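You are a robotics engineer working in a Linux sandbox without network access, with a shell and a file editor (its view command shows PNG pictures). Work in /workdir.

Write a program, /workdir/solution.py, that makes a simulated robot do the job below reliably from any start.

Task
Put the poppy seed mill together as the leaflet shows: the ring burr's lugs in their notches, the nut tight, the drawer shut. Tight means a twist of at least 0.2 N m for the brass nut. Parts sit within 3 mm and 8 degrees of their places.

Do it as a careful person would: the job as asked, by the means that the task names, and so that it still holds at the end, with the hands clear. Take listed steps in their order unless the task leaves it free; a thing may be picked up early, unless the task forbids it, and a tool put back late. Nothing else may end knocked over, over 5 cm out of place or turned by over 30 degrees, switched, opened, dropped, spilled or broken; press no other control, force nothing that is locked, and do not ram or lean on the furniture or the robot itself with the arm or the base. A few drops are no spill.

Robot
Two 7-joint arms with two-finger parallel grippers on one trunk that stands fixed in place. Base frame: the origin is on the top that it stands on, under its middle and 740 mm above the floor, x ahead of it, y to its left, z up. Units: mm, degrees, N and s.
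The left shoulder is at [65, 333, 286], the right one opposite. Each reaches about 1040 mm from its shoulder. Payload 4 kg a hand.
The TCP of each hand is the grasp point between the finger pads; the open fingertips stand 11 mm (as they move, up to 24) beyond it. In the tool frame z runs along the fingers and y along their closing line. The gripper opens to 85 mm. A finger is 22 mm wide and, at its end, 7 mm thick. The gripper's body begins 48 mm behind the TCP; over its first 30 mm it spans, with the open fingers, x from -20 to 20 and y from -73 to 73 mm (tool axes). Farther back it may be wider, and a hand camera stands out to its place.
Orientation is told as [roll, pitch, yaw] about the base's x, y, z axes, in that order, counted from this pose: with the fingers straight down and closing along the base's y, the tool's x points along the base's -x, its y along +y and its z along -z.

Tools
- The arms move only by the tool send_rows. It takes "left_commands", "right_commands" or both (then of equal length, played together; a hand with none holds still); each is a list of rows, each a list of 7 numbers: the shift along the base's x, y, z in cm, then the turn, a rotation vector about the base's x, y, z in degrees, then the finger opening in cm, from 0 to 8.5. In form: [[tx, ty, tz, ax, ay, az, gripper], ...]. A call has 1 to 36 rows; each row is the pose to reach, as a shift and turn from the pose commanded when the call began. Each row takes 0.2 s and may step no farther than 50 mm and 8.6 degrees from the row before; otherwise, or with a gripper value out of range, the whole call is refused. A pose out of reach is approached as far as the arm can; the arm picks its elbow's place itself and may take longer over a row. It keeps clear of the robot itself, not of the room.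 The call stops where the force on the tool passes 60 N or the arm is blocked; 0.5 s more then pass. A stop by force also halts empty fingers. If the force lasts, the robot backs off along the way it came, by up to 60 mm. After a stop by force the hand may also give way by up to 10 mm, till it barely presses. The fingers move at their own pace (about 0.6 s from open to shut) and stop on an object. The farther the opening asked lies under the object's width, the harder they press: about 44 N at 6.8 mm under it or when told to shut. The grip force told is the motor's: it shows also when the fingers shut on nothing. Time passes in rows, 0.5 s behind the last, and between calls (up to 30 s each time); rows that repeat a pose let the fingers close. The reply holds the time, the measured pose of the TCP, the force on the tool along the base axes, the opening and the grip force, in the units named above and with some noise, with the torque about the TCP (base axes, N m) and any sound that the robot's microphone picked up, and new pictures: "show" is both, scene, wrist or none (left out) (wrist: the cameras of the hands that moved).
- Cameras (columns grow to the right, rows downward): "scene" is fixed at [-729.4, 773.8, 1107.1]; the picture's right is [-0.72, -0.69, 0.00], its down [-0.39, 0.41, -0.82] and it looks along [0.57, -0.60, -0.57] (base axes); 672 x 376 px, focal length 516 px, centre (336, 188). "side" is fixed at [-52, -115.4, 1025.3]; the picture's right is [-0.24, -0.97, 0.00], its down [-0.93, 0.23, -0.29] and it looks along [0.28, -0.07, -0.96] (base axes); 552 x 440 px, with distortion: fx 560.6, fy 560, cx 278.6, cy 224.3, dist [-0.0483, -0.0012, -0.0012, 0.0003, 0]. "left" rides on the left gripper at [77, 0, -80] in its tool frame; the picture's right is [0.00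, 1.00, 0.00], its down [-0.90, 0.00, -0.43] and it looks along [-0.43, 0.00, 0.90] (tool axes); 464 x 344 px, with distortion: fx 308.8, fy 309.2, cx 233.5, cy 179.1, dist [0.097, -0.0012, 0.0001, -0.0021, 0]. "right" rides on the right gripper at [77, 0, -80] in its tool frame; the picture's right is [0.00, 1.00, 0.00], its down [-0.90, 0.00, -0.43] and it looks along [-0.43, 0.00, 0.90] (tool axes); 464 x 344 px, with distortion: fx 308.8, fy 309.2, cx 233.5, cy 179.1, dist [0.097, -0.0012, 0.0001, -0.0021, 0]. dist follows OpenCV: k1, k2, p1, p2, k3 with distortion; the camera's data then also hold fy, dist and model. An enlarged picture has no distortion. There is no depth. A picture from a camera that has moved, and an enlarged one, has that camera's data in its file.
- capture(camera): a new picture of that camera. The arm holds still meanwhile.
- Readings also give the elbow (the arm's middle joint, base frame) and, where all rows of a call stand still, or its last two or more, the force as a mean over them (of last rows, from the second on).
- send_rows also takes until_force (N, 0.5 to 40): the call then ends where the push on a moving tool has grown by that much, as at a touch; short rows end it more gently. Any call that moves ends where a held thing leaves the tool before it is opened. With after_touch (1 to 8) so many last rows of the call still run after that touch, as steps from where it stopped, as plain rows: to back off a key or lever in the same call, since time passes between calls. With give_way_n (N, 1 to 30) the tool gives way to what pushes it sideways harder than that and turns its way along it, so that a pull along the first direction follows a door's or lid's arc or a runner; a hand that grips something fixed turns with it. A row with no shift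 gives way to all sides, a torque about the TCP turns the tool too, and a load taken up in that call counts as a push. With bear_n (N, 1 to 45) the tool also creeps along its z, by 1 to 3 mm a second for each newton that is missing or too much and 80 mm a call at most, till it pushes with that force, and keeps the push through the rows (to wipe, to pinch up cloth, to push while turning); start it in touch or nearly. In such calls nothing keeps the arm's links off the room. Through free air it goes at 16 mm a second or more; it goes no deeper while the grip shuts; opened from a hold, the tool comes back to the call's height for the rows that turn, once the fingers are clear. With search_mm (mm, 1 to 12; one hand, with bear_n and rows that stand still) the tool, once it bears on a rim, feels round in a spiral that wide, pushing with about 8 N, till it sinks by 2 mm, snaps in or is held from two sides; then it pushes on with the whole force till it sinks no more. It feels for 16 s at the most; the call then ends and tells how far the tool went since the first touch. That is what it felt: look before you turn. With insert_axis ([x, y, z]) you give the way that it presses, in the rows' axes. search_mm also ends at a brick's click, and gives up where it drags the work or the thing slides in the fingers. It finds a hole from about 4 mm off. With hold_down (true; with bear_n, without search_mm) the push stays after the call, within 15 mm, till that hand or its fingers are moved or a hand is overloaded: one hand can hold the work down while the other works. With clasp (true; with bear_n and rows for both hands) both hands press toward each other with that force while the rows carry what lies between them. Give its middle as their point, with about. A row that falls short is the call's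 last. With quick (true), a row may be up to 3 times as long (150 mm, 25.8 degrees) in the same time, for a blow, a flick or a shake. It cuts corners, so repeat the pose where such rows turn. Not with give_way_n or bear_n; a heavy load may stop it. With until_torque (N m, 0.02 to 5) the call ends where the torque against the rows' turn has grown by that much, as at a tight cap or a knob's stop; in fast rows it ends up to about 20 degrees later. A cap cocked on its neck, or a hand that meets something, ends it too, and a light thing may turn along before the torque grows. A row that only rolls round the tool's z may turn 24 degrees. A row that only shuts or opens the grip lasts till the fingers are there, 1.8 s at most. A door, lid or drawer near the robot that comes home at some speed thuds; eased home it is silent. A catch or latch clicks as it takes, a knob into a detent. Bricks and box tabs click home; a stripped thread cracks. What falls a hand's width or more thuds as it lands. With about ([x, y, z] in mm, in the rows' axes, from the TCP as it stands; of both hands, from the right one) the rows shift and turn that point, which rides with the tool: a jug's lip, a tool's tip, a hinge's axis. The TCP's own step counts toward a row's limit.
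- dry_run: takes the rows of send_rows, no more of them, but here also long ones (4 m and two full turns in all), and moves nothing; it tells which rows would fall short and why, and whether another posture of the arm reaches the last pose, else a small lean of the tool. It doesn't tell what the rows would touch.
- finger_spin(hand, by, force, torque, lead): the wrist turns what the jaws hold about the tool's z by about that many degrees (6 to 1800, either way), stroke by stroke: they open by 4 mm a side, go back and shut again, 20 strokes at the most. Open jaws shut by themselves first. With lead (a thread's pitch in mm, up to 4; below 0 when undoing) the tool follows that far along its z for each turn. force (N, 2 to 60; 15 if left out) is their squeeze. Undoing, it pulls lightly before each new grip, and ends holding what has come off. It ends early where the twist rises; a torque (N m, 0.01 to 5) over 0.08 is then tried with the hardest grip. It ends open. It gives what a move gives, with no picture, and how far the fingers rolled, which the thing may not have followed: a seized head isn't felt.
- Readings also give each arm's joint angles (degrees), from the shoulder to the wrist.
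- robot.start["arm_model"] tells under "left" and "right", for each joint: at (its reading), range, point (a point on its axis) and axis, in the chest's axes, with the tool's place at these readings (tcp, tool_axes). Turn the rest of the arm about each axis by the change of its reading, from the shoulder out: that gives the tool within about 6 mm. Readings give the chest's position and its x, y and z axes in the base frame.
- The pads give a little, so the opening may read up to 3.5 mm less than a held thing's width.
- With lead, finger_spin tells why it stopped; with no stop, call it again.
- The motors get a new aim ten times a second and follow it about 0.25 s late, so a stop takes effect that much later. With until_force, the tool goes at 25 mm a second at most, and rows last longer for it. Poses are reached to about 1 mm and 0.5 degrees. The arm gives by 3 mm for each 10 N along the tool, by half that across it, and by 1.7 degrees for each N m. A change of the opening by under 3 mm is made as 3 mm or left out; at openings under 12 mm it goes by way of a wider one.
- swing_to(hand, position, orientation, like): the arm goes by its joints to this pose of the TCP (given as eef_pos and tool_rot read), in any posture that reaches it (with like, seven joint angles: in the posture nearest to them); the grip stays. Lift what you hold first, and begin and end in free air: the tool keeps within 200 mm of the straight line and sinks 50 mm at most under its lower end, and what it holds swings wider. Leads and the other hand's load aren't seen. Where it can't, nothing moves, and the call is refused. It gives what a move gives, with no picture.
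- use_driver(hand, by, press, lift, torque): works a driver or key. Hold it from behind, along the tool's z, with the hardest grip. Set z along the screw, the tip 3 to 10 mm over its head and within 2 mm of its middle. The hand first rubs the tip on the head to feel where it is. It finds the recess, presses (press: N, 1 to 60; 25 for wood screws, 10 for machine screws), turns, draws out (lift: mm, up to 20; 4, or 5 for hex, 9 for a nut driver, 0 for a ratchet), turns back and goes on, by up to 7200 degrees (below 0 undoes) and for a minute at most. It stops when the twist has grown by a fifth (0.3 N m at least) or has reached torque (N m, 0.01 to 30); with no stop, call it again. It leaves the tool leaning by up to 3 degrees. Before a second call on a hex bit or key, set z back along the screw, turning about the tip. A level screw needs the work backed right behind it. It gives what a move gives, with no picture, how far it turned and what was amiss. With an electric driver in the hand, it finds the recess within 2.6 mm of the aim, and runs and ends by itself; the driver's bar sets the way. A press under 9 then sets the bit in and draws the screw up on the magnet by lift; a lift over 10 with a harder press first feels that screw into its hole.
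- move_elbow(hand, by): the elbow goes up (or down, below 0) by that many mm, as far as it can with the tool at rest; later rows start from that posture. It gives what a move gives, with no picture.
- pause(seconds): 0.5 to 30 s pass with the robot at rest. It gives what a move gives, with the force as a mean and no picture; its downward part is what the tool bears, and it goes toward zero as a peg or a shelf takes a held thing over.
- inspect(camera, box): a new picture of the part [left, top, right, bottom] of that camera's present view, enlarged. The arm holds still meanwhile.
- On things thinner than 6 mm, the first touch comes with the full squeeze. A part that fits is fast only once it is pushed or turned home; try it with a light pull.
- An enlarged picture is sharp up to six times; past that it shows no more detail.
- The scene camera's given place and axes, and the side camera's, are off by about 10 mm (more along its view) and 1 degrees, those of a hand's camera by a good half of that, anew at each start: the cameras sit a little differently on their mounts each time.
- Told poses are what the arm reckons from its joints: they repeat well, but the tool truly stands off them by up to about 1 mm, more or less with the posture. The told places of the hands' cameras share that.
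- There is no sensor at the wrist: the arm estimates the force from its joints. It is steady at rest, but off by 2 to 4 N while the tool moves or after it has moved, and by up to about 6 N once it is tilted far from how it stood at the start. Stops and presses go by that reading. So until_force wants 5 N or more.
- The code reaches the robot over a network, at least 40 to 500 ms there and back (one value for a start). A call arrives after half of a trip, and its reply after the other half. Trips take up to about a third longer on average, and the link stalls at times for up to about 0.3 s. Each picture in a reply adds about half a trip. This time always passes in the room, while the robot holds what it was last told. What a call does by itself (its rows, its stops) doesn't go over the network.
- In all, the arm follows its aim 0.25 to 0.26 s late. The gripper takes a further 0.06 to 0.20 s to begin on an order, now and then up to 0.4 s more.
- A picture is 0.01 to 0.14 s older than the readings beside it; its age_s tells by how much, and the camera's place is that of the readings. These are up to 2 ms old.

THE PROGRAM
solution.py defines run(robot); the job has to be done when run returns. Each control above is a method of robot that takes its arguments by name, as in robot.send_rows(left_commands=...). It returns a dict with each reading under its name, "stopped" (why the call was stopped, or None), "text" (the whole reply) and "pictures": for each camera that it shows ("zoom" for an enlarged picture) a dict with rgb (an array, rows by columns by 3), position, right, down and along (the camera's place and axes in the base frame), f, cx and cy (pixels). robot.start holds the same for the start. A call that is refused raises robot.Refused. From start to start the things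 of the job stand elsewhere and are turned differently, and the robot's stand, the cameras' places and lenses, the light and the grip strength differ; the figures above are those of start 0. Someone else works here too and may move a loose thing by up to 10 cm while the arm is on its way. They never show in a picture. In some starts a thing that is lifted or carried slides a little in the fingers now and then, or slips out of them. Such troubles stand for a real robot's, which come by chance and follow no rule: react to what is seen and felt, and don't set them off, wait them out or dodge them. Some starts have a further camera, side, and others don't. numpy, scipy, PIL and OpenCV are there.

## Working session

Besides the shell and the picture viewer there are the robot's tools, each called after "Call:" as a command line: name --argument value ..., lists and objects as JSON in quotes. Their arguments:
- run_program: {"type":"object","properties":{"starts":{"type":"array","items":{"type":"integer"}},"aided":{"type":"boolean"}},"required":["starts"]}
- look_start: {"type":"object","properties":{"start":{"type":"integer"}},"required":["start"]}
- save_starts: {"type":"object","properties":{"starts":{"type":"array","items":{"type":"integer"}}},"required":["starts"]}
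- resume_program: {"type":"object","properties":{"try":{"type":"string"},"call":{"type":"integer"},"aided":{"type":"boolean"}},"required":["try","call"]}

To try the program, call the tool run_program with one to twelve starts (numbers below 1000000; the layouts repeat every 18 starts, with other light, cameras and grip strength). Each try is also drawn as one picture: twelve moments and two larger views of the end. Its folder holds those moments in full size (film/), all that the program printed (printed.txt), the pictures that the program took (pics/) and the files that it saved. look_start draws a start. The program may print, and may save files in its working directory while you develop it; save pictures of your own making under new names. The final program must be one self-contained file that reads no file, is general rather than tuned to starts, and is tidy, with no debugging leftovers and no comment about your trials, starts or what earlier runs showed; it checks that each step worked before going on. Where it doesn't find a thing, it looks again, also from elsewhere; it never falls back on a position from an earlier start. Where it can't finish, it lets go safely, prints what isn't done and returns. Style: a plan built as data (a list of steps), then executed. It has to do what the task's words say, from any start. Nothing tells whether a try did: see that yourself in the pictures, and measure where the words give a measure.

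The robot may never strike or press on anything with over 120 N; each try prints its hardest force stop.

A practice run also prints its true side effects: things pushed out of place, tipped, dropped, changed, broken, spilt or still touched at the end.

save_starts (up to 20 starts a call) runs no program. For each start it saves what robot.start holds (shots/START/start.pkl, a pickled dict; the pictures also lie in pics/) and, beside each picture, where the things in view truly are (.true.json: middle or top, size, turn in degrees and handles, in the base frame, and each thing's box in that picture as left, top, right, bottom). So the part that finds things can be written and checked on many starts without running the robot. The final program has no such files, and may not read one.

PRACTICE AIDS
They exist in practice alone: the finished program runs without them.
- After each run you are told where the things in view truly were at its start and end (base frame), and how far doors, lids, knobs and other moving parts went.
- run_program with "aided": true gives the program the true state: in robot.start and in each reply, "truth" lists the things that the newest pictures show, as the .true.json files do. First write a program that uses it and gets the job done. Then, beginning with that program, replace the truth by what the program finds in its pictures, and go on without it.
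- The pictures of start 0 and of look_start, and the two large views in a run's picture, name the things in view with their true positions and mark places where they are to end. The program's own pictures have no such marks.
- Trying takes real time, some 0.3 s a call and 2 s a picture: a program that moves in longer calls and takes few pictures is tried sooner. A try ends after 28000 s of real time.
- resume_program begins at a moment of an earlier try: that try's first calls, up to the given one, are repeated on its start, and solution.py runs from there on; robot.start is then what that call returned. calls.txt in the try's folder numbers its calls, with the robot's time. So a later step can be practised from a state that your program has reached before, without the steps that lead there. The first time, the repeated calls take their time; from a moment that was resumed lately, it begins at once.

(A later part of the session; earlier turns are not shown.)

```bash
cd /workdir; cat src/a_geometry.py src/b_shapes.py src/c_vision.py
```

```text
"""Put the poppy seed mill together as its leaflet shows.

The hand cameras survey the table and are calibrated on the bare mill. PLAN (at the end of the
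file) lists the leaflet's steps. For each part a planner picks an arm and a grasp that are clear of
everything, the part is measured on the table and again in the fingers, it is fitted with guarded
moves, and its seat is checked in a picture. Units are mm, degrees and N; poses are 4 x 4 matrices.
"""
from contextlib import suppress
from dataclasses import dataclass, field, replace
from functools import cached_property
from typing import Callable

import cv2
import numpy as np
from scipy.spatial import ConvexHull
from scipy.spatial.transform import Rotation


class Setback(Exception):
    """A step did not work out; it may be tried again."""


class DeadEnd(Setback):
    """A step did not work out, and trying again would not help."""


# ---------------------------------------------------------------------------------- geometry

UP = np.array([0.0, 0.0, 1.0])


def frame(position=(0, 0, 0), rotation=np.eye(3)):
    pose = np.eye(4)
    pose[:3, :3], pose[:3, 3] = rotation, position
    return pose


def shift(x=0.0, y=0.0, z=0.0):
    return frame((x, y, z))


def turn(axis, degrees):
    return frame(rotation=Rotation.from_euler(axis, degrees, degrees=True).as_matrix())


def nudge(vector):
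    """The pose given by a shift and a rotation vector."""
    return frame(vector[:3], Rotation.from_rotvec(vector[3:], degrees=True).as_matrix())


def moved(pose, offset):
    """The pose, or poses, shifted along the base axes."""
    result = np.array(pose)
    result[..., :3, 3] += offset
    return result


def carry(pose, points):
    """Points (..., n, 3) taken from the frame of a pose (..., 4, 4) to its parent frame."""
    return points @ np.swapaxes(pose[..., :3, :3], -1, -2) + pose[..., None, :3, 3]


def invert(pose):
    return np.linalg.inv(pose)


def heading(pose):
    return np.degrees(np.arctan2(pose[1, 0] - pose[0, 1], pose[0, 0] + pose[1, 1]))


def lean(pose):
    return np.degrees(np.arccos(np.clip(pose[2, 2], -1, 1)))


def unit(vectors):
    return vectors / np.maximum(np.linalg.norm(vectors, axis=-1, keepdims=True), 1e-9)


FINGERS_DOWN = turn("y", 180)


class Solid:
    """A convex solid bounded by planes, or a convex (r, z) outline swept about an upright axis."""

    def __init__(self, normals, offsets, axis_x=None):
        self.normals, self.offsets, self.axis_x = np.array(normals), np.array(offsets), axis_x

    def distance(self, points):
        if self.axis_x is not None:
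            radius = np.hypot(points[..., 0] - self.axis_x, points[..., 1])
            points = np.stack([radius, points[..., 2]], -1)
        gaps = points @ self.normals.T - self.offsets
        return np.linalg.norm(np.maximum(gaps, 0), axis=-1) + np.minimum(gaps.max(-1), 0)


def box(x, y, z):
    low, high = np.sort([x, y, z], axis=1).T
    return Solid(np.vstack([np.eye(3), -np.eye(3)]), np.r_[high, -low])


def lathe(outline, axis_x=0.0):
    """The outline's (r, z) corners run anticlockwise."""
    corners = np.array(outline, float)
    normals = unit((np.roll(corners, -1, 0) - corners)[:, ::-1] * [1, -1])
    return Solid(normals, (normals * corners).sum(1), axis_x)


def tube(inner, outer, bottom, top, axis_x=0.0):
    return lathe([(inner, bottom), (outer, bottom), (outer, top), (inner, top)], axis_x)


def rod(radius, bottom, top, axis_x=0.0):
    return tube(-radius, radius, bottom, top, axis_x)


def distance_to(bodies, points):
    """Signed distance from points to the nearest of the bodies, each a (pose, solids) pair."""
    nearest = np.full(points.shape[:-1], np.inf)
    for pose, solids in bodies:
        local = (points - pose[:3, 3]) @ pose[:3, :3]
        for solid in solids:
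            nearest = np.minimum(nearest, solid.distance(local))
    return nearest


def circle(radius, z, count=40, x=0.0, y=0.0):
    """Edge samples: rows of a point and its tangent."""
    angle = (np.arange(count) + 0.5) * 2 * np.pi / count
    cos, sin, zero = np.cos(angle), np.sin(angle), np.zeros(count)
    return np.c_[x + radius * cos, y + radius * sin, zero + z, -sin, cos, zero]


def lines(corners, count=8, closed=False):
    """Edge samples along a chain of corners, keeping off the corners themselves."""
    corners = np.array(corners, float)
    ends = np.roll(corners, -1, 0) if closed else corners[1:]
    share = np.linspace(0.15, 0.85, count)[:, None]
    return np.vstack([np.c_[a + share * (b - a), np.tile(unit(b - a), (count, 1))]
                      for a, b in zip(corners, ends)])


def rectangle(x, y, z, count=8):
    return lines([(x[0], y[0], z), (x[1], y[0], z), (x[1], y[1], z), (x[0], y[1], z)], count, True)


def mirrored(edges, axis):
    """The edge samples together with their mirror image in x (0) or y (1)."""
    flip = np.ones(6)
    flip[[axis, axis + 3]] = -1
    return np.vstack([edges, edges * flip])


# ------------------------------------------------------------------------ the mill and its parts

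@dataclass(eq=False)
class Shape:
    """A thing in its own frame: z up from its underside."""
    name: str
    size: float                     # radius about `middle` that takes in all of it
    middle: tuple
    solids: list
    face: np.ndarray                # edge samples of one level face, by which it is searched for
    edges: np.ndarray               # its other edge samples
    colours: list                   # (colour, edge samples on a patch that shows it)
    flanks: list = field(default_factory=list)   # cylinders (radius, bottom, top, axis x)
    period: float = 0.0             # the turn about z that leaves it alike; 0 if it is round
    face_period: float = 0.0        # the same for its face alone

    def outline(self, eye):
        """All edge samples, with the flanks as they show from the eye."""
        samples = [self.face, self.edges]
        for radius, bottom, top, x in self.flanks:
            reach = max(np.hypot(eye[0] - x, eye[1]), 1e-6)
            if reach > 0.15 * abs(eye[2] - top) + radius:
                for side in (-1, 1):
                    angle = np.arctan2(eye[1], eye[0] - x) + side * np.arccos(radius / reach)
                    foot = (x + radius * np.cos(angle), radius * np.sin(angle))
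                    samples.append(lines([(*foot, bottom), (*foot, top)], 6))
        return np.vstack(samples)

    @property
    def spins(self):
        """The turns about its z that leave it alike."""
        return np.array([turn("z", yaw) for yaw in np.arange(0, 360, self.period or 15)])

    def centre(self, pose):
        return carry(pose, np.array([self.middle]))[0]

    def turned_like(self, pose, model):
        """The pose that looks the same as this one and is turned most like the model."""
        yaw = heading(invert(pose) @ model)
        return pose @ turn("z", self.period * round(yaw / self.period) if self.period else yaw)


def notched(edges):
    return edges[np.abs(edges[:, 0]) > 6]


def polygon(apothem, z, sides):
    angle = (np.arange(sides) + 0.5) * 2 * np.pi / sides
    radius = apothem / np.cos(np.pi / sides)
    return lines(np.c_[radius * np.cos(angle), radius * np.sin(angle), np.full(sides, z)], 3, True)


# The mill's x runs from its drawer opening to its back; the notches and bolts lie along its y.
DECK, HOUSING_TOP, SHOULDER, HEX_TOP, SHAFT_TIP = 58.0, 80.0, 128.0, 139.0, 154.0
CRANK_TOP, THREAD_START = 140.0, 146.0
SILL, OPENING_X = 8.0, -50.0

MILL = Shape(
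    "mill", 100, (0, 0, 70),
    solids=[box((OPENING_X, 54), (-54, 54), (0, DECK)), box((OPENING_X, 59), (-59, 59), (0, SILL)),
            box((-12, 12), (-82, 82), (0, 5)), tube(29, 38, DECK, HOUSING_TOP),
            rod(6, DECK, SHOULDER), rod(4.6, SHOULDER, HEX_TOP), rod(3, HEX_TOP, SHAFT_TIP)],
    face=notched(np.vstack([circle(38, HOUSING_TOP, 56), circle(29.1, HOUSING_TOP, 48)])),
    edges=np.vstack(
        [rectangle((-50.1, 53.8), (-53.9, 53.9), DECK - 1.2, 10), circle(6, SHOULDER - 0.2, 16),
         circle(2, SHAFT_TIP, 8), circle(37.9, DECK + 0.4),
         mirrored(lines([(-12, 59, 2.3), (-12, 82, 2.3), (12, 82, 2.3), (12, 59, 2.3)], 6), 1),
         mirrored(mirrored(lines([(4.3, 29, HOUSING_TOP), (4.3, 38, HOUSING_TOP)], 3), 0), 1)]
        + [circle(3.5, DECK + 0.5, 10, 16.5 * np.cos(a), 16.5 * np.sin(a))
           for a in np.radians(np.arange(0, 360, 60))]),
    colours=[("green", notched(circle(33.5, HOUSING_TOP))),
             ("wood", rectangle((-45, 45), (-45, 45), DECK))],
    flanks=[(6, 90, SHOULDER, 0), (3, HEX_TOP + 1, SHAFT_TIP - 1, 0)], period=180)

WASHER = Shape(
    "thrust washer", 13, (0, 0, 4), solids=[tube(6.4, 11.5, 0, 8)],
    face=np.vstack([circle(11.4, 7.8), circle(6.5, 7.8, 28)]), edges=circle(11.5, 0.5, 24),
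    colours=[("white", circle(9, 8)), ("table", circle(17, 0))])

CONE = Shape(
    "cone burr", 24, (0, 0, 13),
    solids=[tube(6.4, 19.2, 0, 9), lathe([(6.4, 9), (19.2, 9), (11, 26), (6.4, 26)])],
    face=np.vstack([circle(10.8, 26), circle(6.6, 26, 32)]), edges=circle(19.2, 0.8, 24),
    colours=[("steel", circle(8.7, 26)), ("dim", circle(15.5, 16)), ("dark", circle(4, 26, 12))])

RING = Shape(
    "ring burr", 37, (0, 0, 17),
    solids=[tube(21.4, 28.5, 0, 34), box((28, 35.4), (-3.2, 3.2), (13.5, 20.5)),
            box((-35.4, -28), (-3.2, 3.2), (13.5, 20.5))],
    face=np.vstack([circle(28.3, 33.5, 48), circle(21.5, 33.5, 48)]),
    edges=np.vstack([circle(28.5, 0.5, 24), mirrored(np.vstack([
        lines([(29, -3.2, 20.2), (35.3, -3.2, 20.2), (35.3, 3.2, 20.2), (29, 3.2, 20.2)], 5),
        lines([(35.3, -3.2, 20), (35.3, -3.2, 13), (35.3, 3.2, 13), (35.3, 3.2, 20)], 3)]), 0)]),
    colours=[("steel", circle(24.8, 34))], flanks=[(28.5, 1, 33, 0)], period=180)

FUNNEL = Shape(
    "brass funnel", 52, (0, 0, 20),
    solids=[tube(29, 33.2, 0, 13), tube(21.6, 33, 10, 12.8),
            lathe([(29.2, 12.8), (32.5, 12.8), (47, 40), (44.5, 40)])],
    face=np.vstack([circle(47, 40, 56), circle(44.5, 40, 56)]),
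    edges=np.vstack([circle(29.2, 12.8), circle(21.6, 11.8), circle(33.2, 0.4)]),
    colours=[("brass", circle(38, 28.5)), ("brass", circle(45.7, 40))])

CRANK_ARM = 75.0
CRANK = Shape(
    "crank", 53, (37, 0, 18),
    solids=[tube(4.2, 11, 0, 12), box((10, CRANK_ARM + 6), (-6, 6), (0, 9.5)),
            rod(11, 12, 41, CRANK_ARM)],
    face=np.vstack([circle(11.1, 12, 32)[2:-2], mirrored(lines([(9, 5.9, 9.3), (64, 5.9, 9.3)], 20), 1)]),
    edges=np.vstack([polygon(4.1, 12, 6), circle(11.1, 0.3, 20)]),
    colours=[("green", lines([(10, 0, 9.5), (58, 0, 9.5)])), ("steel", circle(8, 12, 16)),
             ("wood", circle(4, 40.5, 8, CRANK_ARM))],
    flanks=[(10.9, 22, 33, CRANK_ARM)], period=360, face_period=360)

NUT = Shape(
    "brass nut", 16, (0, 0, 7), solids=[tube(3.2, 13, 0, 14)],
    face=np.vstack([circle(12.3, 14), circle(3.7, 14, 24)]), edges=circle(13.2, 4, 24),
    colours=[("brass", circle(9.5, 14)), ("brass", circle(6, 14, 16))])

# The drawer's x runs from the back of its front plate to its rear wall; its knob is at -x.
DRAWER_LENGTH, KNOB_END, KNOB_Z = 88.0, -28.0, 19.5
DRAWER = Shape(
    "seed drawer", 70, (30, 0, 18),
    solids=[box((-8, 0), (-36, 36), (0, 37)), box((0, 88), (-29.5, 29.5), (0, 3)),
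            box((0, 88), (25.5, 29.5), (0, 32)), box((0, 88), (-29.5, -25.5), (0, 32)),
            box((84, 88), (-29.5, 29.5), (0, 32)), box((KNOB_END, -19), (-7.5, 7.5), (12, 27))],
    face=np.vstack([lines([(0, -29.5, 32), (88, -29.5, 32), (88, 29.5, 32), (0, 29.5, 32)], 14),
                    lines([(0, -25.5, 32), (84, -25.5, 32), (84, 25.5, 32), (0, 25.5, 32)], 12),
                    lines([(-7.6, -40, 36.7), (-7.6, 40, 36.7)], 14),
                    lines([(-0.2, -40, 36.7), (-0.2, 40, 36.7)], 14)]),
    edges=mirrored(np.vstack([
        lines([(0, 29.5, 0.5), (88, 29.5, 0.5), (88, 29.5, 32)], 6),
        lines([(-7.6, 35.7, 0.5), (-7.6, 35.7, 36.7), (0, 35.7, 36.7), (0, 35.7, 0.5)], 4),
        lines([(-7.6, 0, 0.5), (-7.6, 35.7, 0.5)], 4), lines([(88, 0, 0.5), (88, 29.5, 0.5)], 4)]), 1),
    colours=[("wood", rectangle((-4, 86), (-27.5, 27.5), 32)),
             ("brass", circle(2.5, 28, 8, -23.5))], period=360, face_period=360)

# ------------------------------------------------------------------------------------ vision

def sample(image, pixels):
    """Bilinear samples of an image at pixels (..., 2)."""
    flat = pixels.reshape(len(pixels), -1, 2).astype(np.float32)
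    values = cv2.remap(image, flat, None, cv2.INTER_LINEAR, borderMode=cv2.BORDER_REPLICATE)
    return values.reshape(*pixels.shape[:-1], -1)


def edge_field(tones):
    """Edge directions as doubled angles, of length 1 on a clear edge and near 0 in the grain."""
    dx, dy = cv2.Scharr(tones, -1, 1, 0) / 32, cv2.Scharr(tones, -1, 0, 1) / 32
    xx, yy, xy = (dx * dx).sum(2), (dy * dy).sum(2), (dx * dy).sum(2)
    energy = xx + yy
    grain = 5 * np.median(energy[energy > 0]) + 2e-5 if energy.any() else 1.0
    return np.dstack([xx - yy, 2 * xy]) / (energy + grain)[..., None]


def doubled(normals):
    return np.stack([normals[..., 0] ** 2 - normals[..., 1] ** 2,
                     2 * normals[..., 0] * normals[..., 1]], -1)


@dataclass
class Camera:
    """A hand camera: where it is told to sit on the tool, and how far it truly sits off that."""
    on_tool: np.ndarray
    error: np.ndarray = field(default_factory=lambda: np.zeros(6))
    calibrated: bool = False


def picture_pose(picture):
    axes = np.array([picture["right"], picture["down"], picture["along"]]).T
    return frame(picture["position"], Rotation.from_matrix(axes).as_matrix())


def stitched(tiles):
    """One picture made of overlapping enlargements from one place, evened out in exposure."""
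    focal = tiles[0]["f"]
    spans = [(np.array([[0, 0], t["rgb"].shape[1::-1]]) - [t["cx"], t["cy"]]) * focal / t["f"]
             for t in tiles]
    low, high = np.min(spans, (0, 1)), np.max(spans, (0, 1))
    size = tuple(np.floor(high - low).astype(int))
    whole, filled = np.zeros((*size[::-1], 3), np.float32), np.zeros(size[::-1], bool)
    for tile, span in zip(tiles, spans):
        scale = focal / tile["f"]
        warp = np.c_[scale * np.eye(2), span[0] - low + (scale - 1) / 2]
        piece = cv2.warpAffine(tile["rgb"].astype(np.float32), warp, size,
                               borderMode=cv2.BORDER_REPLICATE)
        covers = cv2.warpAffine(np.ones(tile["rgb"].shape[:2], np.float32), warp, size) > 0.99
        shared = covers & filled
        if shared.any():
            piece *= np.median((whole[shared] + 1) / (piece[shared] + 1), axis=0)
        whole[~filled] = piece[~filled]
        filled |= covers
    return {**tiles[0], "rgb": whole, "f": focal, "cx": -low[0], "cy": -low[1]}


class View:
    """An undistorted picture from a hand camera; `fingers` are the bodies that block it."""

    def __init__(self, picture, camera, fingers=()):
        self.rgb = np.asarray(picture["rgb"], np.float32)
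< truncated lines 353-354 >
...rs)

    @property
    def pose(self):
        return self.told @ nudge(self.camera.error)

    @cached_property
    def logs(self):
        return np.log(cv2.GaussianBlur(self.rgb, (0, 0), 0.8) + 12)

    @cached_property
    def tones(self):
        """Brightness and three channels of colour, all free of the exposure."""
        light = self.logs.mean(2, keepdims=True)
        return np.dstack([light, 1.5 * (self.logs - light)])

    @cached_property
    def hues(self):
        """Redness, yellowness and brightness, with the colour cast of the greys taken out."""
        hues = np.dstack([-np.diff(self.logs, axis=2), self.tones[..., 0]])
        pale = hues[::4, ::4].reshape(-1, 3)
        pale = pale[(np.abs(pale[:, :2]).max(1) < 0.16) & (pale[:, 2] >= np.median(pale[:, 2]))]
        if len(pale) > 200:
            hues[..., :2] -= np.median(pale[:, :2], axis=0)
        return hues

    @cached_property
    def field(self):
        return edge_field(self.tones)

    def project(self, points, pose=None):
        pose = self.pose if pose is None else pose
        local = (points - pose[:3, 3]) @ pose[:3, :3]
        return local[..., :2] / np.maximum(local[..., 2:], 1) * self.focal + self.centre

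    def scale(self, point):
        """Pixels per mm at a point."""
        return self.focal / np.linalg.norm(point - self.pose[:3, 3])

    def frames(self, pixels):
        return ((pixels > 2) & (pixels < np.array(self.rgb.shape[1::-1]) - 3)).all(-1)

    def sees(self, points, bodies=()):
        """Which points lie in the picture, hidden neither by the bodies nor by the fingers."""
        rays = self.pose[:3, 3] - points
        near = points[:, None] + unit(rays)[:, None] * np.geomspace(0.8, 110, 50)[:, None]
        far = self.pose[:3, 3] - unit(rays)[:, None] * np.arange(70, 150, 4.0)[:, None]
        beyond = np.arange(70, 150, 4.0) > np.linalg.norm(rays, axis=1)[:, None]
        return (self.frames(self.project(points)) & (distance_to(bodies, near).min(1) > -0.5)
                & ((distance_to(self.fingers, far) > 1.0) | beyond).all(1))

    def from_above(self, image, z, corner, size, step):
        """The image laid on the level z; pixel (i, j) lies at x, y = corner + step * (i, j)."""
        pose = self.pose
        lens = np.array([[self.focal, 0, self.centre[0]], [0, self.focal, self.centre[1]], [0, 0, 1]])
        plane = np.c_[[step, 0, 0], [0, step, 0], np.r_[corner, z] - pose[:3, 3]]
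        warp = lens @ pose[:3, :3].T @ plane
        flags = cv2.INTER_LINEAR | cv2.WARP_INVERSE_MAP
        covered = cv2.warpPerspective(np.ones(image.shape[:2], np.uint8), warp, size,
                                      flags=cv2.WARP_INVERSE_MAP)
        return cv2.warpPerspective(image, warp, size, flags=flags, borderMode=cv2.BORDER_REPLICATE), covered

    def footprint(self, z):
        """The lowest and highest x, y that the picture shows on the level z."""
        pose, (height, width) = self.pose, self.rgb.shape[:2]
        corners = (np.array([[0, 0], [width, 0], [0, height], [width, height]]) - self.centre) / self.focal
        rays = unit(np.c_[corners, np.ones(4)] @ pose[:3, :3].T)
        points = pose[:2, 3] + rays[:, :2] * (pose[2, 3] - z) / np.maximum(-rays[:, 2:], 0.35)
        return points.min(0), points.max(0)


def visible_edges(view, shape, pose, others=()):
    edges = shape.outline(carry(invert(pose), view.pose[None, :3, 3])[0])
    return edges[view.sees(carry(pose, edges[:, :3]), [(pose, shape.solids), *others])]


def edges_in_picture(view, edges, pose):
    """Pixels and unit normals of edge samples, for one pose or for many."""
    pixels = view.project(carry(pose, edges[:, :3]))
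    along = view.project(carry(pose, edges[:, :3] + 0.1 * edges[:, 3:])) - pixels
    return pixels, unit(along[..., ::-1] * [1, -1])


def agreement(view, edges, poses, slack=0.3):
    """How well the picture shows the edges at each pose: 1 for all of them, 0 by chance."""
    if len(edges) < 12:
        return np.zeros(len(poses))
    pixels, normals = edges_in_picture(view, edges, poses)
    reach = max(0.5, slack * view.scale(poses[0, :3, 3]))
    found = [(sample(view.field, pixels + side * reach * normals) * doubled(normals)).sum(-1)
             for side in (-1, 0, 1)]
    return np.max(found, 0).mean(1)


def match_edges(view, edges, pose, reach):
    """Look for each edge sample within reach (mm); gives the samples, pixels and normals found."""
    pixels, normals = edges_in_picture(view, edges, pose)
    span = max(2, round(reach * view.scale(pose[:3, 3])))
    across = np.arange(-span - 1, span + 1.1, 0.5)
    strip = (pixels[:, None, None] + normals[:, None, None] * across[:, None, None]
             + (normals[:, ::-1] * [1, -1])[:, None, None] * np.arange(-2, 3)[:, None])
    profile = sample(view.tones, strip).mean(2)
    slope = np.linalg.norm(profile[:, 2:] - profile[:, :-2], axis=2)
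    before, peak, after, across = slope[:, :-2], slope[:, 1:-1], slope[:, 2:], across[2:-2]
    merit = ((peak > before) & (peak >= after)) * np.sqrt(peak) * np.exp(-0.8 * (across / span) ** 2)
    rows, best = np.arange(len(edges)), merit.argmax(1)
    before, peak, after = before[rows, best], peak[rows, best], after[rows, best]
    offset = across[best] + 0.25 * np.clip((before - after) / np.minimum(before - 2 * peak + after, -1e-6), -2, 2)
    good = (peak > 0.02) & (merit[rows, best] > 0)
    return edges[good], (pixels + offset[:, None] * normals)[good], normals[good]


def misfit(view, matches, pose, eye=None):
    """Distances in mm from the matched samples to their edges in the picture."""
    edges, pixels, normals = matches
    return ((view.project(carry(pose, edges[:, :3]), eye) - pixels) * normals).sum(1) / view.scale(pose[:3, 3])


def solve(residuals, start, spread, tolerance):
    """Robust least squares; each unknown is expected within its spread of zero (0 fixes it)."""
    values, spread = np.array(start, float), np.asarray(spread, float)
    free = np.flatnonzero(spread)
    prior = (0.5 / spread[free]) ** 2
    for _ in range(3):
        errors = residuals(values)
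        slopes = np.array([residuals(values + 1e-3 * step) - errors
                           for step in np.eye(len(values))[free]]) / 1e-3
        weighted = slopes / (1 + (errors / tolerance) ** 2)
        values[free] -= np.linalg.solve(weighted @ slopes.T + np.diag(prior),
                                        weighted @ errors + prior * values[free])
    return values


def refine(view, shape, pose, spread, reaches=(2.5, 1.5, 0.8, 0.5), about=None, others=(), start=None):
    """Fit a pose to the picture's edges by a nudge in the frame `about`; gives it and its score."""
    about = pose if about is None else about
    rest, values = invert(about) @ pose, np.zeros(6) if start is None else start

    def nudged(vector):
        return about @ nudge(vector) @ rest

    for index, reach in enumerate(reaches):
        if index % 2 == 0:
            edges = visible_edges(view, shape, nudged(values), others)
        if len(edges) < 12:
            return pose, 0.0
        matches = match_edges(view, edges, nudged(values), reach)
        values = solve(lambda v: misfit(view, matches, nudged(v)), values, spread, reach / 4)
    return nudged(values), agreement(view, edges, nudged(values)[None])[0]


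def has_colour(colour, red, yellow, light):
    """Test hues; light is the brightness relative to the table round about."""
    grey = (np.abs(red) < 0.13) & (yellow > -0.26) & (yellow < 0.15)
    return {"green": (red < -0.1) & (yellow > -0.08),
            "wood": (red > 0.09) & (yellow > 0.08) & (yellow < 2.2 * red + 0.1),
            "brass": (yellow > 0.22) & (red > -0.05) & (yellow > 1.5 * red),
            "steel": grey, "white": grey & (light > 0.03), "table": grey & (light > -0.33),
            "dim": grey & (light < -0.12), "dark": light < -0.45}[colour]


def colour_match(view, shape, pose, others=()):
    """The least share of a colour patch that shows its colour."""
    around = view.project(carry(pose, circle(shape.size + 9, 0, 32, *shape.middle[:2])[:, :3]))
    table = np.percentile(sample(view.hues, around)[:, 2], 60)
    shares = []
    for colour, patch in shape.colours:
        points = carry(pose, patch[:, :3])
        points = points[view.sees(points + 0.3 * UP, [(pose, shape.solids), *others])]
        if len(points) >= 3:
            red, yellow, light = sample(view.hues, view.project(points)).T
            shares.append(has_colour(colour, red, yellow, light - table).mean())
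    return min(shares, default=0.0)


def face_candidates(view, shape, z, count):
    """Scores and upright poses on the level z at which the shape's face best matches the picture."""
    level, step = z + np.median(shape.face[:, 2]), np.clip(shape.size / 40, 0.6, 1.2)
    low, high = view.footprint(level)
    half = int((np.abs(shape.face[:, :2] - shape.middle[:2]).max() * 1.45) / step) + 2
    size = tuple(((high - low) / step).astype(int) + 1)
    blur = max(0.3, 0.5 * step * view.scale(np.r_[(low + high) / 2, level]))
    tones, covered = view.from_above(cv2.GaussianBlur(view.tones, (0, 0), blur), level, low, size, step)
    directions = cv2.GaussianBlur(edge_field(tones * covered[..., None]), (0, 0), 0.8)
    directions *= cv2.erode(covered, np.ones((5, 5)))[..., None]
    directions = cv2.copyMakeBorder(directions, *[half] * 4, cv2.BORDER_CONSTANT)

    def template(yaw):
        rotation, image = turn("z", yaw)[:2, :2], np.zeros((2 * half + 1, 2 * half + 1, 2), np.float32)
        spots = np.round((shape.face[:, :2] - shape.middle[:2]) @ rotation.T / step).astype(int) + half
        np.add.at(image, (spots[:, 1], spots[:, 0]), -doubled(shape.face[:, 3:5] @ rotation.T))
        return image / len(spots)

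    poses = []
    for yaws in np.arange(0, 360, 4).reshape(3, -1) if shape.face_period else [[0]]:
        scores = np.array([cv2.matchTemplate(directions, template(yaw), cv2.TM_CCORR) for yaw in yaws])
        best = scores.max(0)
        for _ in range(count):
            _, score, _, (i, j) = cv2.minMaxLoc(best)
            if score < 0.2:
                break
            cv2.circle(best, (i, j), int(0.5 * shape.size / step), -1, -1)
            poses.append((score, shift(*(low + step * np.array([i, j])), z)
                          @ turn("z", yaws[scores[:, j, i].argmax()]) @ shift(-shape.middle[0])))
    return poses


def best_heading(view, shape, pose, others=()):
    """The pose turned so that the details off its face match best."""
    poses = np.array([pose @ turn("z", yaw) for yaw in np.arange(0, shape.period, 1.5)])
    pixels, normals = edges_in_picture(view, shape.edges, poses)
    found = (sample(view.field, pixels) * doubled(normals)).sum(-1)
    for first in range(0, len(poses), 6):
        some = poses[min(first + 3, len(poses) - 1)]
        found[first:first + 6] *= view.sees(carry(some, shape.edges[:, :3]), [(some, shape.solids), *others])
    return poses[found.sum(1).argmax()]


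def detect(view, shape, others=(), count=6):
    """Where the shape stands on the table: (pose, score), or None if the view does not show it."""
    spread = [20, 20, 0.1 if view.camera.calibrated else 15, 0, 0, 10 if shape.period else 0]
    face, found = replace(shape, edges=shape.edges[:0], flanks=[]), []
    levels = [0] if view.camera.calibrated else range(-30, 31, 6)
    candidates = [item for z in levels for item in face_candidates(view, shape, z, count)
                  if colour_match(view, shape, item[1], others) > 0.3]
    for _, pose in sorted(candidates, key=lambda item: -item[0])[:count]:
        pose, _ = refine(view, face, pose, [*spread[:5], 10 if shape.face_period else 0], others=others)
        if shape.period and not shape.face_period:
            pose = best_heading(view, shape, pose, others)
        pose, score = refine(view, shape, pose, spread, (1.8, 1.2, 0.8, 0.5), others=others)
        shown = view.sees(carry(pose, shape.face[:, :3]), others).mean()
        colour = colour_match(view, shape, pose, others)
        if score > 0.45 and colour > 0.55 and shown > 0.4:
            found.append((pose, score * colour * (0.5 + 0.5 * shown)))
    return max(found, key=lambda item: item[1], default=None)


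def follow_slide(view, shape, pose, pads, others):
    """The pose and score of a held part, which may have swung or crept between the pads."""
    rest, swings = invert(pads) @ pose, np.arange(-20, 20.1, 1.0)
    poses = np.array([pads @ turn("y", swing) @ rest for swing in swings])
    scores = agreement(view, visible_edges(view, shape, pose, others), poses, 0.8)
    return refine(view, shape, poses[(scores - np.abs(swings) / 50).argmax()], [1, 1, 0, 0.3, 1.5, 0.5],
                  (2.0, 1.2, 0.8, 0.5), about=pads, others=others)


def find_along(view, shape, poses, others):
    """The pose and score of a part that is at one of the poses, or near it."""
    def score(pose):
        return agreement(view, visible_edges(view, shape, pose, others), pose[None], 0.7)[0]

    pose = max(poses, key=score)
    if shape.period and not shape.face_period:
        pose = best_heading(view, shape, pose, others)
    pose, fit = refine(view, shape, pose, [1, 1, 1.5, 1.5, 3, 3 if shape.period else 0], others=others)
    return pose, fit * colour_match(view, replace(shape, colours=shape.colours[:1]), pose, others)


def leaflet_foot(views, mill):
    """The foot of the leaflet's easel in the mill's frame: the nearest long edge behind the mill."""
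    edge = lines([(0, -150, 2), (0, 150, 2)], 60)
    for distance in np.arange(68, 140, 1.0):
        poses = np.array([mill @ shift(distance) @ turn("z", yaw) for yaw in np.arange(-8, 8.1, 0.5)])
        for view in views:
            shown = edge[view.sees(carry(mill @ shift(distance), edge[:, :3]), [(mill, MILL.solids)])]
            scores = agreement(view, shown, poses)
            if len(shown) > 30 and scores.max() > 0.65:
                return invert(mill) @ poses[scores.argmax()]
    return None


def calibrate(sightings, mill, doubt):
    """Find a camera's mounting error and the mill's pose from (view, pose seen in it) pairs."""
    camera, mill = sightings[0][0].camera, moved(mill, -mill[2, 3] * UP)
    values, spread = np.r_[camera.error, np.zeros(6)], [6, 6, 12, 0.7, 0.7, 0.7, doubt, doubt, 0, 0, 0, 5]

    def residuals(vector):
        return np.concatenate([misfit(view, found, mill @ nudge(vector[6:]), view.told @ nudge(vector[:6]))
                               for (view, _), found in zip(sightings, matches)])

    for reach in (2.0, 1.5, 1.0, 0.6):
        matches = [match_edges(view, visible_edges(view, MILL, pose), pose, min(reach, 1.2))
                   for view, pose in sightings]
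        values = solve(residuals, values, spread, 2 * reach if reach == 2 else reach / 4)
        camera.error = values[:6]
        sightings = [(view, mill @ nudge(values[6:])) for view, _ in sightings]
    return sightings[0][1], np.median(np.abs(residuals(values)))
```

```bash
cd /workdir; cat src/d_arm.py src/e_world.py src/f_planner.py
```

```text
# -------------------------------------------------------------------------------------- arms

WIDE_OPEN = 85.0


def fingertips(opening):
    """How far the fingertips stand beyond the TCP; they swing on 57 mm links."""
    return 24.2 - 57.15 + np.sqrt(57.15 ** 2 - (opening / 2 - 6) ** 2)


def finger_solids(opening):
    tip, gap = fingertips(opening), opening / 2
    return [solid for side in (-1, 1) for solid in (
        box((-11.5, 11.5), (side * gap, side * (gap + 9)), (tip - 16, tip + 0.5)),
        box((-13, 13), (side * gap, side * (gap + 15)), (tip - 38, tip - 16)),
        box((-20, 20), (side * gap, side * (gap + 28)), (tip - 70, tip - 38)))]


class Chain:
    """An arm's kinematics, with its elbow kept up in the plane of shoulder and wrist."""
    FREE = [0, 1, 3, 4, 5, 6]

    def __init__(self, model, chest):
        self.rest, self.limits = np.array(model["at"]), np.array(model["range"])
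        self.axes, self.points = unit(np.array(model["axis"])), np.array(model["point"]) + chest
        self.tool = frame(np.array(model["tcp"]) + chest, np.array(model["tool_axes"]).T)
        self.roll_sense = np.sign(self.axes[6] @ self.tool[:3, 2])

    def forward(self, joints):
        """The tool's poses, and each joint's point and axis, for joint angles (n, 7)."""
        links, points, axes = np.tile(np.eye(4), (len(joints), 1, 1)), [], []
        for angle, point, axis in zip(np.radians(joints - self.rest).T, self.points, self.axes):
            points.append(links[:, :3, :3] @ point + links[:, :3, 3])
            axes.append(links[:, :3, :3] @ axis)
            links[:, :3, :3] = links[:, :3, :3] @ Rotation.from_rotvec(angle[:, None] * axis).as_matrix()
            links[:, :3, 3] = points[-1] - links[:, :3, :3] @ point
        return links @ self.tool, np.stack(points, 1), np.stack(axes, 1)

    def inverse(self, poses):
        """Joint angles for tool poses, and how far within their limits (below 0: out of reach)."""
        wrist = poses[:, :3, 3] - 310 * poses[:, :3, 2] - self.points[0]
        joints = np.tile([0, 25, 0, 90, 0, 65, 0.0], (len(poses), 1))
        joints[:, 0] = self.axes[0, 2] * np.degrees(np.arctan2(wrist[:, 1], wrist[:, 0]))
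        twist = (invert(self.forward(joints)[0]) @ poses).transpose(1, 2, 0)
        joints[:, 6] = heading(twist) * self.roll_sense
        for _ in range(14):
            tools, points, axes = self.forward(joints)
            turns = Rotation.from_matrix(poses[:, :3, :3] @ tools[:, :3, :3].transpose(0, 2, 1))
            error = np.hstack([(poses - tools)[:, :3, 3] / 300, turns.as_rotvec()])
            slopes = np.dstack([np.cross(axes, tools[:, None, :3, 3] - points) / 300, axes])[:, self.FREE]
            step = np.linalg.solve(slopes @ slopes.transpose(0, 2, 1) + 1e-3 * np.eye(6),
                                   slopes @ error[..., None])[..., 0]
            joints[:, self.FREE] += np.degrees(step / np.maximum(1, 2 * np.abs(step).max(1, keepdims=True)))
            joints[:, 3] = joints[:, 3].clip(5, 170)
        joints = (joints + 180) % 360 - 180
        margin = np.minimum(joints - self.limits[:, 0], self.limits[:, 1] - joints).min(1)
        return joints, np.where(np.linalg.norm(error, axis=1) < 3e-3, margin, -99)


class Arm:
    """One arm with its gripper and camera."""

    def __init__(self, robot, side):
        self.robot, self.side = robot, side
        self.chain = Chain(robot.start["arm_model"][side], np.array(robot.start["chest position"]))
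        self.read(robot.start)
        self.opening, self.lens = min(self.width, WIDE_OPEN), robot.start["pictures"][side]
        self.camera = Camera(invert(self.pose) @ picture_pose(self.lens))

    def read(self, reply):
        rotation = Rotation.from_euler("xyz", reply[f"{self.side}_tool_rot"], degrees=True)
        self.pose = frame(reply[f"{self.side}_eef_pos"], rotation.as_matrix()) @ FINGERS_DOWN
        self.joints = np.array(reply[f"{self.side}_joint angles"])
        self.force = np.array(reply[f"{self.side}_contact_force"])
        self.width = reply[f"{self.side}_grip_width"]
        return reply

    def swing(self, joints):
        """Go to joint angles in free air, in legs short enough to need no detour."""
        poses = self.chain.forward(np.linspace(self.joints, joints, 13))[0]
        path = poses[:, :3, 3]
        chord = np.linspace(path[0], path[-1], 13)
        if np.linalg.norm(path - chord, axis=1).max() > 130 or path[:, 2].min() < chord[:, 2].min() - 30:
            self.swing((self.joints + joints) / 2)
            return self.swing(joints)
        angles = Rotation.from_matrix((poses[-1] @ FINGERS_DOWN)[:3, :3]).as_euler("xyz", degrees=True)
        reply = self.read(self.robot.swing_to(hand=self.side, position=path[-1].tolist(),
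                                              orientation=angles.tolist(), like=joints.tolist()))
        if reply["stopped"]:
            raise Setback(f"the {self.side} arm was stopped: {reply['stopped']}")

    def send(self, steps, **options):
        """Run rows given as shifts in mm and turns; gives why they were stopped, if they were."""
        rows = [[*(step[:3] / 10).tolist(), *step[3:].tolist(), self.opening / 10]
                for step in np.asarray(steps, float)]
        return self.read(self.robot.send_rows(**{f"{self.side}_commands": rows}, **options))["stopped"]

    def move(self, offset, spin=(0, 0, 0), pace=25.0, **options):
        """Shift and turn the tool in a straight line, by at most `pace` mm a row."""
        count = int(max(min(np.linalg.norm(offset) / pace, 34), np.linalg.norm(spin) / 6)) + 1
        return self.send(np.outer(np.arange(1, count + 1) / count, np.r_[offset, spin]), **options)

    def go(self, pose, pace=25.0, **options):
        spin = Rotation.from_matrix(pose[:3, :3] @ self.pose[:3, :3].T).as_rotvec(degrees=True)
        return self.move((pose - self.pose)[:3, 3], spin, pace, **options)

    def reach(self, pose):
        """Go to a pose in free air."""
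        stopped = self.go(pose)
        if stopped:
            raise Setback(f"the {self.side} arm was stopped: {stopped}")

    def settle(self, pose):
        """Go to a pose in free air, and take up what the arm falls short of it."""
        for _ in range(3):
            self.reach(pose)
            if np.abs(pose - self.pose)[:3, 3].max() < 0.25:
                return

    def grip(self, opening):
        self.opening = float(np.clip(opening, 0, WIDE_OPEN))
        self.send(np.zeros((2, 6)))

    def view(self, picture):
        return View(picture, self.camera, [(self.pose, finger_solids(self.width))])

    def enlarge(self, corners):
        return self.robot.inspect(camera=self.side, box=[float(c) for c in corners])["pictures"]["zoom"]

    def look(self, point, radius):
        """An enlarged view of what lies within a radius of a point."""
        eye = self.pose @ self.camera.on_tool @ nudge(self.camera.error)
        x, y, z = carry(invert(eye), point[None])[0]
        size = np.array(self.lens["rgb"].shape[1::-1])
        half = size * np.clip(self.lens["f"] * radius / z / size[1], 1 / 12, 1 / 2)
        middle = np.array([self.lens["cx"], self.lens["cy"]]) + self.lens["f"] * np.array([x, y]) / z
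        middle = np.clip(middle, half, size - half)
        return self.view(self.enlarge([*(middle - half), *(middle + half)]))

    def look_round(self):
        """The camera's whole view at twice its resolution."""
        size = np.array(self.lens["rgb"].shape[1::-1])
        tile = size // 2 + 6
        corners = [(size - tile) * [i, j] for j in (0, 1) for i in (0, 1)]
        return self.view(stitched([self.enlarge([*corner, *(corner + tile)]) for corner in corners]))

    def eye_on(self, point, distance, slant, spin=0.0, bearing=None):
        """The tool pose at which the camera looks at a point from a distance.

        The hand slants back from the bearing (its shoulder's to the point, if left out). With no
        spin about its own axis its camera is outermost, and looks straight down at a slant of 25.
        """
        if bearing is None:
            bearing = np.degrees(np.arctan2(*(point - self.chain.points[0])[1::-1]))
        pose = turn("z", bearing) @ turn("y", -slant) @ turn("z", 180 + spin) @ FINGERS_DOWN
        return moved(pose, point - carry(pose @ self.camera.on_tool, distance * UP[None])[0])


# ------------------------------------------------------------------------------- obstacles

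def hand_spheres(opening):
    """The hand as spheres (x, y, z, radius) in the tool frame."""
    tip, gap = fingertips(opening), opening / 2
    pads = [(x, gap + 3.5, tip - 3.5, 3.5) for x in (-8.5, -3, 3, 8.5)]
    pads += [(x, gap + r, tip - back, r) for back, r in ((11, 5), (21, 6), (31, 7)) for x in (r - 12, 12 - r)]
    links = [(x, y, z, r) for x in (-7, 7) for y, z, r in (
        (gap + 16, tip - 50, 13), (gap / 2 + 33, tip / 2 - 62, 13), (min(gap + 35, 58), -76, 15))]
    links += [(0, 24, -68, 20), (0, 24, -92, 20), (78, 12, -94, 21), (55, 28, -149, 24)]
    middle = [(0, 0, -67, 20), (0, 0, -120, 39), (0, 0, -160, 42), (0, 0, -210, 47), (0, 0, -260, 47),
              (-44, 0, -98, 21), (48, 0, -105, 16), (55, 0, -149, 24)]
    flip = [1, -1, 1, 1]
    return np.vstack([pads, np.multiply(pads, flip), links, np.multiply(links, flip), middle])


TRANSIT = 240.0
PARKING = {"left": (300, 570, 400), "right": (230, -625, 400)}
TRUNK = [(shift(), [rod(50, 0, 45), rod(30, 0, 105), box((-110, 75), (-27, 27), (88, 105))]),
         (shift(-6, 0, 105) @ turn("y", -13), [rod(24, 0, 700)])]
UPPER_ARMS = {"left": (shift(60, 330), [rod(52, 0, 760)]), "right": (shift(60, -330), [rod(52, 0, 760)])}
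EASEL = [Solid([(-0.82, 0, 0.57), UP, (-1, 0, 0), (0, 1, 0), (0, -1, 0)], [4, 270, 4, 250, 250])]


def clearance(bodies, poses, spheres):
    """The least gap between spheres that ride on each pose and the bodies."""
    return (distance_to(bodies, carry(poses, spheres[:, :3])) - spheres[:, 3]).min(-1)


def postures(arm, poses):
    """Joint angles for tool poses, and the play left to the joints' ends and to the robot's body."""
    joints, margin = arm.chain.inverse(poses)
    links = arm.chain.forward(joints)[1][:, 2:6]
    links = np.hstack([links, (links[:, 1:] + links[:, :-1]) / 2])
    body = TRUNK + [upper_arm for side, upper_arm in UPPER_ARMS.items() if side != arm.side]
    return joints, np.minimum(margin, (distance_to(body, links).min(1) - 64) / 1.2)


def raised(poses):
    """The poses lifted to the transit height, where they lie below it."""
    return moved(poses, np.maximum(TRANSIT - poses[..., 2, 3:], 0) * UP)


@dataclass
class Bench:
    """What is known to stand on the table. The easel and fitted parts are in the mill's frame."""
    mill: np.ndarray = None
    easel: np.ndarray = field(default_factory=lambda: shift(78))
    loose: dict = field(default_factory=dict)
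    fitted: dict = field(default_factory=dict)
    work_area: np.ndarray = None    # the hull of where the job's things stood: a, b, c of its sides

    def with_loose(self, shape, pose):
        return replace(self, loose={**self.loose, shape: pose})

    def with_fitted(self, parts):
        fitted = self.fitted | {part.shape: part.seat for part in parts}
        return replace(self, fitted=fitted,
                       loose={shape: pose for shape, pose in self.loose.items() if shape not in fitted})

    def mark_work_area(self):
        rims = [carry(pose, circle(0.8 * shape.size, 0, 12, *shape.middle[:2])[:, :3])
                for shape, pose in {MILL: self.mill, **self.loose}.items()]
        self.work_area = ConvexHull(np.vstack(rims)[:, :2]).equations

    def beyond_work_area(self, points):
        """How far points lie outside the work area, where other things may stand."""
        return (points[..., :2] @ self.work_area[:, :2].T + self.work_area[:, 2]).max(-1)

    def things(self, but=None):
        placed = {} if self.mill is None else {MILL: self.mill}
        placed |= self.loose | {shape: self.mill @ seat for shape, seat in self.fitted.items()}
        return [(pose, shape.solids) for shape, pose in placed.items() if shape is not but]

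    def obstacles(self, arm, but=None):
        parked = [(shift(x, y, z), [rod(110, -30, 500)]) for side, (x, y, z) in PARKING.items()
                  if side != arm.side]
        behind = [] if self.mill is None else [(self.mill @ self.easel, EASEL)]
        return [*self.things(but), *TRUNK, *UPPER_ARMS.values(), *parked, *behind]


# ---------------------------------------------------------------------------- choosing a grasp

HOVER = 75.0
TILTS = (0, 12, -12, 25, -25, 35, -35)
AWKWARD = 9.0                       # above this cost a part is first moved to a handier place


@dataclass(eq=False)
class Grip:
    tool: np.ndarray                # the tool's pose in the part's frame
    width: float
    cost: float
    slack: float = 12.0             # how much wider the fingers come in

    @property
    def opening(self):
        return min(self.width + self.slack, WIDE_OPEN)


def pinches(width, low, yaws=(0,), x=0.0, cost=0.0):
    """Grips from above, across a part, with the fingertips `low` over its underside."""
    return [Grip(shift(x) @ turn("z", yaw)
                 @ shift(-np.clip(tilt / 4, -5, 5), 0, low + 11 * abs(np.sin(np.radians(tilt))))
                 @ turn("y", tilt) @ FINGERS_DOWN @ shift(z=-fingertips(width)), width, cost + (tilt / 15) ** 2)
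            for yaw in yaws for tilt in TILTS]


def wall_pinches():
    """Grips on the funnel's sloping wall."""
    return [Grip(shift(45.75, 0, 40) @ turn("y", 29) @ turn("z", yaw) @ turn("y", tilt) @ FINGERS_DOWN
                 @ shift(z=20 - abs(tilt) / 6 - fingertips(4)), 4.0, abs(tilt) / 12)
            for yaw in (90, 270) for tilt in (0, 20, -20)]


def knob_pinches():
    """Grips on the drawer's knob, the hand leaning back from the drawer and its camera over it."""
    return [Grip(shift(KNOB_END + 2, 0, KNOB_Z) @ turn("x", roll) @ turn("y", -tilt) @ turn("z", 180)
                 @ FINGERS_DOWN @ shift(z=7.5 - abs(roll) / 11 - fingertips(18)), 18.0, abs(roll) / 12, 9.0)
            for roll in (0, 12, -12, 24, -24, 33, -33) for tilt in (21, 26, 32)]


@dataclass(eq=False)
class Part:
    """A part and how it goes into the mill; distances count back from its seat along `way`."""
    shape: Shape
    seat: np.ndarray                # its pose in the mill's frame
    grips: list
    entry: float                    # where it is still well clear of the mill
    mouth: float                    # just before its close fit begins
    release: float                  # where the fingers let go of it
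    rest: float = 0.0               # where it then comes to rest
    way: tuple = (0, 0, -1)         # in the mill's frame
    carrying_grips: list = field(default_factory=list)   # further grips, only for moving it about
    landmark: tuple = (0, 0, 0)     # the point of it to look at once it is fitted
    focus: tuple = (0, 0, 0)        # the point of the mill to look at while it goes in


@dataclass(eq=False)
class Transfer:
    """A way to take a part to a goal."""
    cost: float
    arm: Arm
    grip: Grip
    spin: np.ndarray
    goal: np.ndarray


def path_costs(bench, arm, shape, paths, opening, wanted_gap):
    """How ill each path of tool poses (n, k, 4, 4) suits the arm, and the wrist's roll on it.

    The cost is infinite if the path cannot be taken. Its last four poses span the arm's postures.
    """
    spheres = hand_spheres(opening)
    gap = clearance(bench.obstacles(arm, shape), paths, spheres).min(1)
    points = carry(paths, spheres[:, :3])
    astray = np.minimum(bench.beyond_work_area(points), 100 - points[..., 2]) + spheres[:, 3]
    margin, roll = np.full(len(paths), -1.0), np.zeros(len(paths))
    clear = np.flatnonzero(gap > 1.5)
    if len(clear):
        joints, margins = postures(arm, paths[clear, -4:].reshape(-1, 4, 4))
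        margin[clear], roll[clear] = margins.reshape(-1, 4).min(1), joints[::4, 6]
    cost = (6 * np.maximum(1 - gap / wanted_gap, 0) ** 2 + np.maximum(25 - margin, 0) ** 2 / 100
            + np.maximum(astray.max((1, 2)) - 25, 0) / 10)
    return np.where(margin > 4, cost, np.inf), roll


def pick_paths(tools):
    """In along the fingers from the hover, and straight up with the part."""
    hover = tools @ shift(z=-HOVER)
    return np.stack([*[tools @ shift(z=-back) for back in (20, 45)],
                     *[moved(tools, up * UP) for up in (30, 60, 100)],
                     tools, hover, raised(hover), raised(tools)], 1)


def place_paths(tools, way, near, far):
    """In along the way from `far` to `near`, and out along the fingers and up."""
    line = [moved(tools, -way * back) for back in np.linspace(near, far, 6)]
    out = line[0] @ shift(z=-35)
    return np.stack([*line[1:-1], out, moved(out, 40 * UP),
                     line[0], raised(out), line[-1], raised(line[-1])], 1)


def best_transfer(bench, arms, shape, grips, goals, way, near, far, shunned=()):
    """The cheapest way for one of the arms to take a part to one of the goal poses.

    Shunned are the tool poses of grasps that did not work.
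    """
    pose, spins, best = bench.loose[shape], shape.spins, None
    for arm in arms:
        for grip in sorted(grips, key=lambda grip: grip.cost):
            cost = grip.cost + (0 if arm is arms[0] else 0.5)
            if best and cost >= best.cost:
                break
            picks = pose @ spins @ grip.tool
            taking, roll_from = path_costs(bench, arm, shape, pick_paths(picks), grip.opening, 14)
            if np.isinf(taking).all():
                continue
            for failed in shunned:
                apart = np.linalg.norm((picks - failed)[:, :3] / [0.7, 0.7, 0.7, 12], axis=(1, 2))
                taking += 2 * np.exp(-apart ** 2)
            leaving, roll_to = path_costs(bench, arm, shape, place_paths(goals @ grip.tool, way, near, far),
                                          grip.width + 9, 4)
            costs = cost + taking[:, None] + leaving + np.abs(roll_from[:, None] - roll_to) / 300
            spin, goal = np.unravel_index(costs.argmin(), costs.shape)
            if costs.min() < (best.cost if best else np.inf):
                best = Transfer(costs.min(), arm, grip, spins[spin], goals[goal])
    return best


def plan_fitting(bench, arms, part, shunned=()):
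    return best_transfer(bench, arms, part.shape, part.grips, bench.mill @ part.seat @ part.shape.spins,
                         bench.mill[:3, :3] @ part.way, part.release, part.entry, shunned)


def free_spots(bench, arms, shape):
    """Places between the things on the table, the roomiest and handiest first."""
    grid = np.stack(np.meshgrid(np.arange(100, 600, 15.0), np.arange(-700, 700, 15.0), [20.0]), -1)
    grid = grid.reshape(-1, 3)
    grid = grid[bench.beyond_work_area(grid) < -shape.size]
    room = distance_to(bench.obstacles(arms[0], shape), grid) - shape.size
    reach = np.array([np.linalg.norm(grid[:, :2] - arm.chain.points[0][:2], axis=1) for arm in arms])
    merit = np.minimum(room, 70) - np.maximum(np.abs(reach - 450) - 150, 0).sum(0) / 3
    spots = []
    for index in np.argsort(-merit):
        if room[index] > 15 and all(np.linalg.norm(grid[index] - spot) > 70 for spot in spots):
            spots.append(grid[index])
    return [shift(x, y) for x, y, _ in spots[:4]]


def plan_setting_down(bench, later, arms, part, shunned=()):
    """A way to move the part to where it can later be grasped well; the cost is that of both."""
    shape, best = part.shape, None
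    for spot in free_spots(bench, arms, shape):
        for yaw in np.arange(0, shape.period, 45) if shape.period else [0]:
            goal = spot @ turn("z", yaw) @ shift(-shape.middle[0])
            second = plan_fitting(later.with_loose(shape, goal), arms, part)
            first = second and best_transfer(bench, arms, shape, part.grips + part.carrying_grips,
                                             goal @ shape.spins, -UP, 0, 45, shunned)
            if first and first.cost + second.cost < (best.cost if best else np.inf):
                best = replace(first, cost=first.cost + second.cost)
        if best and best.cost < AWKWARD:
            break
    return best
```

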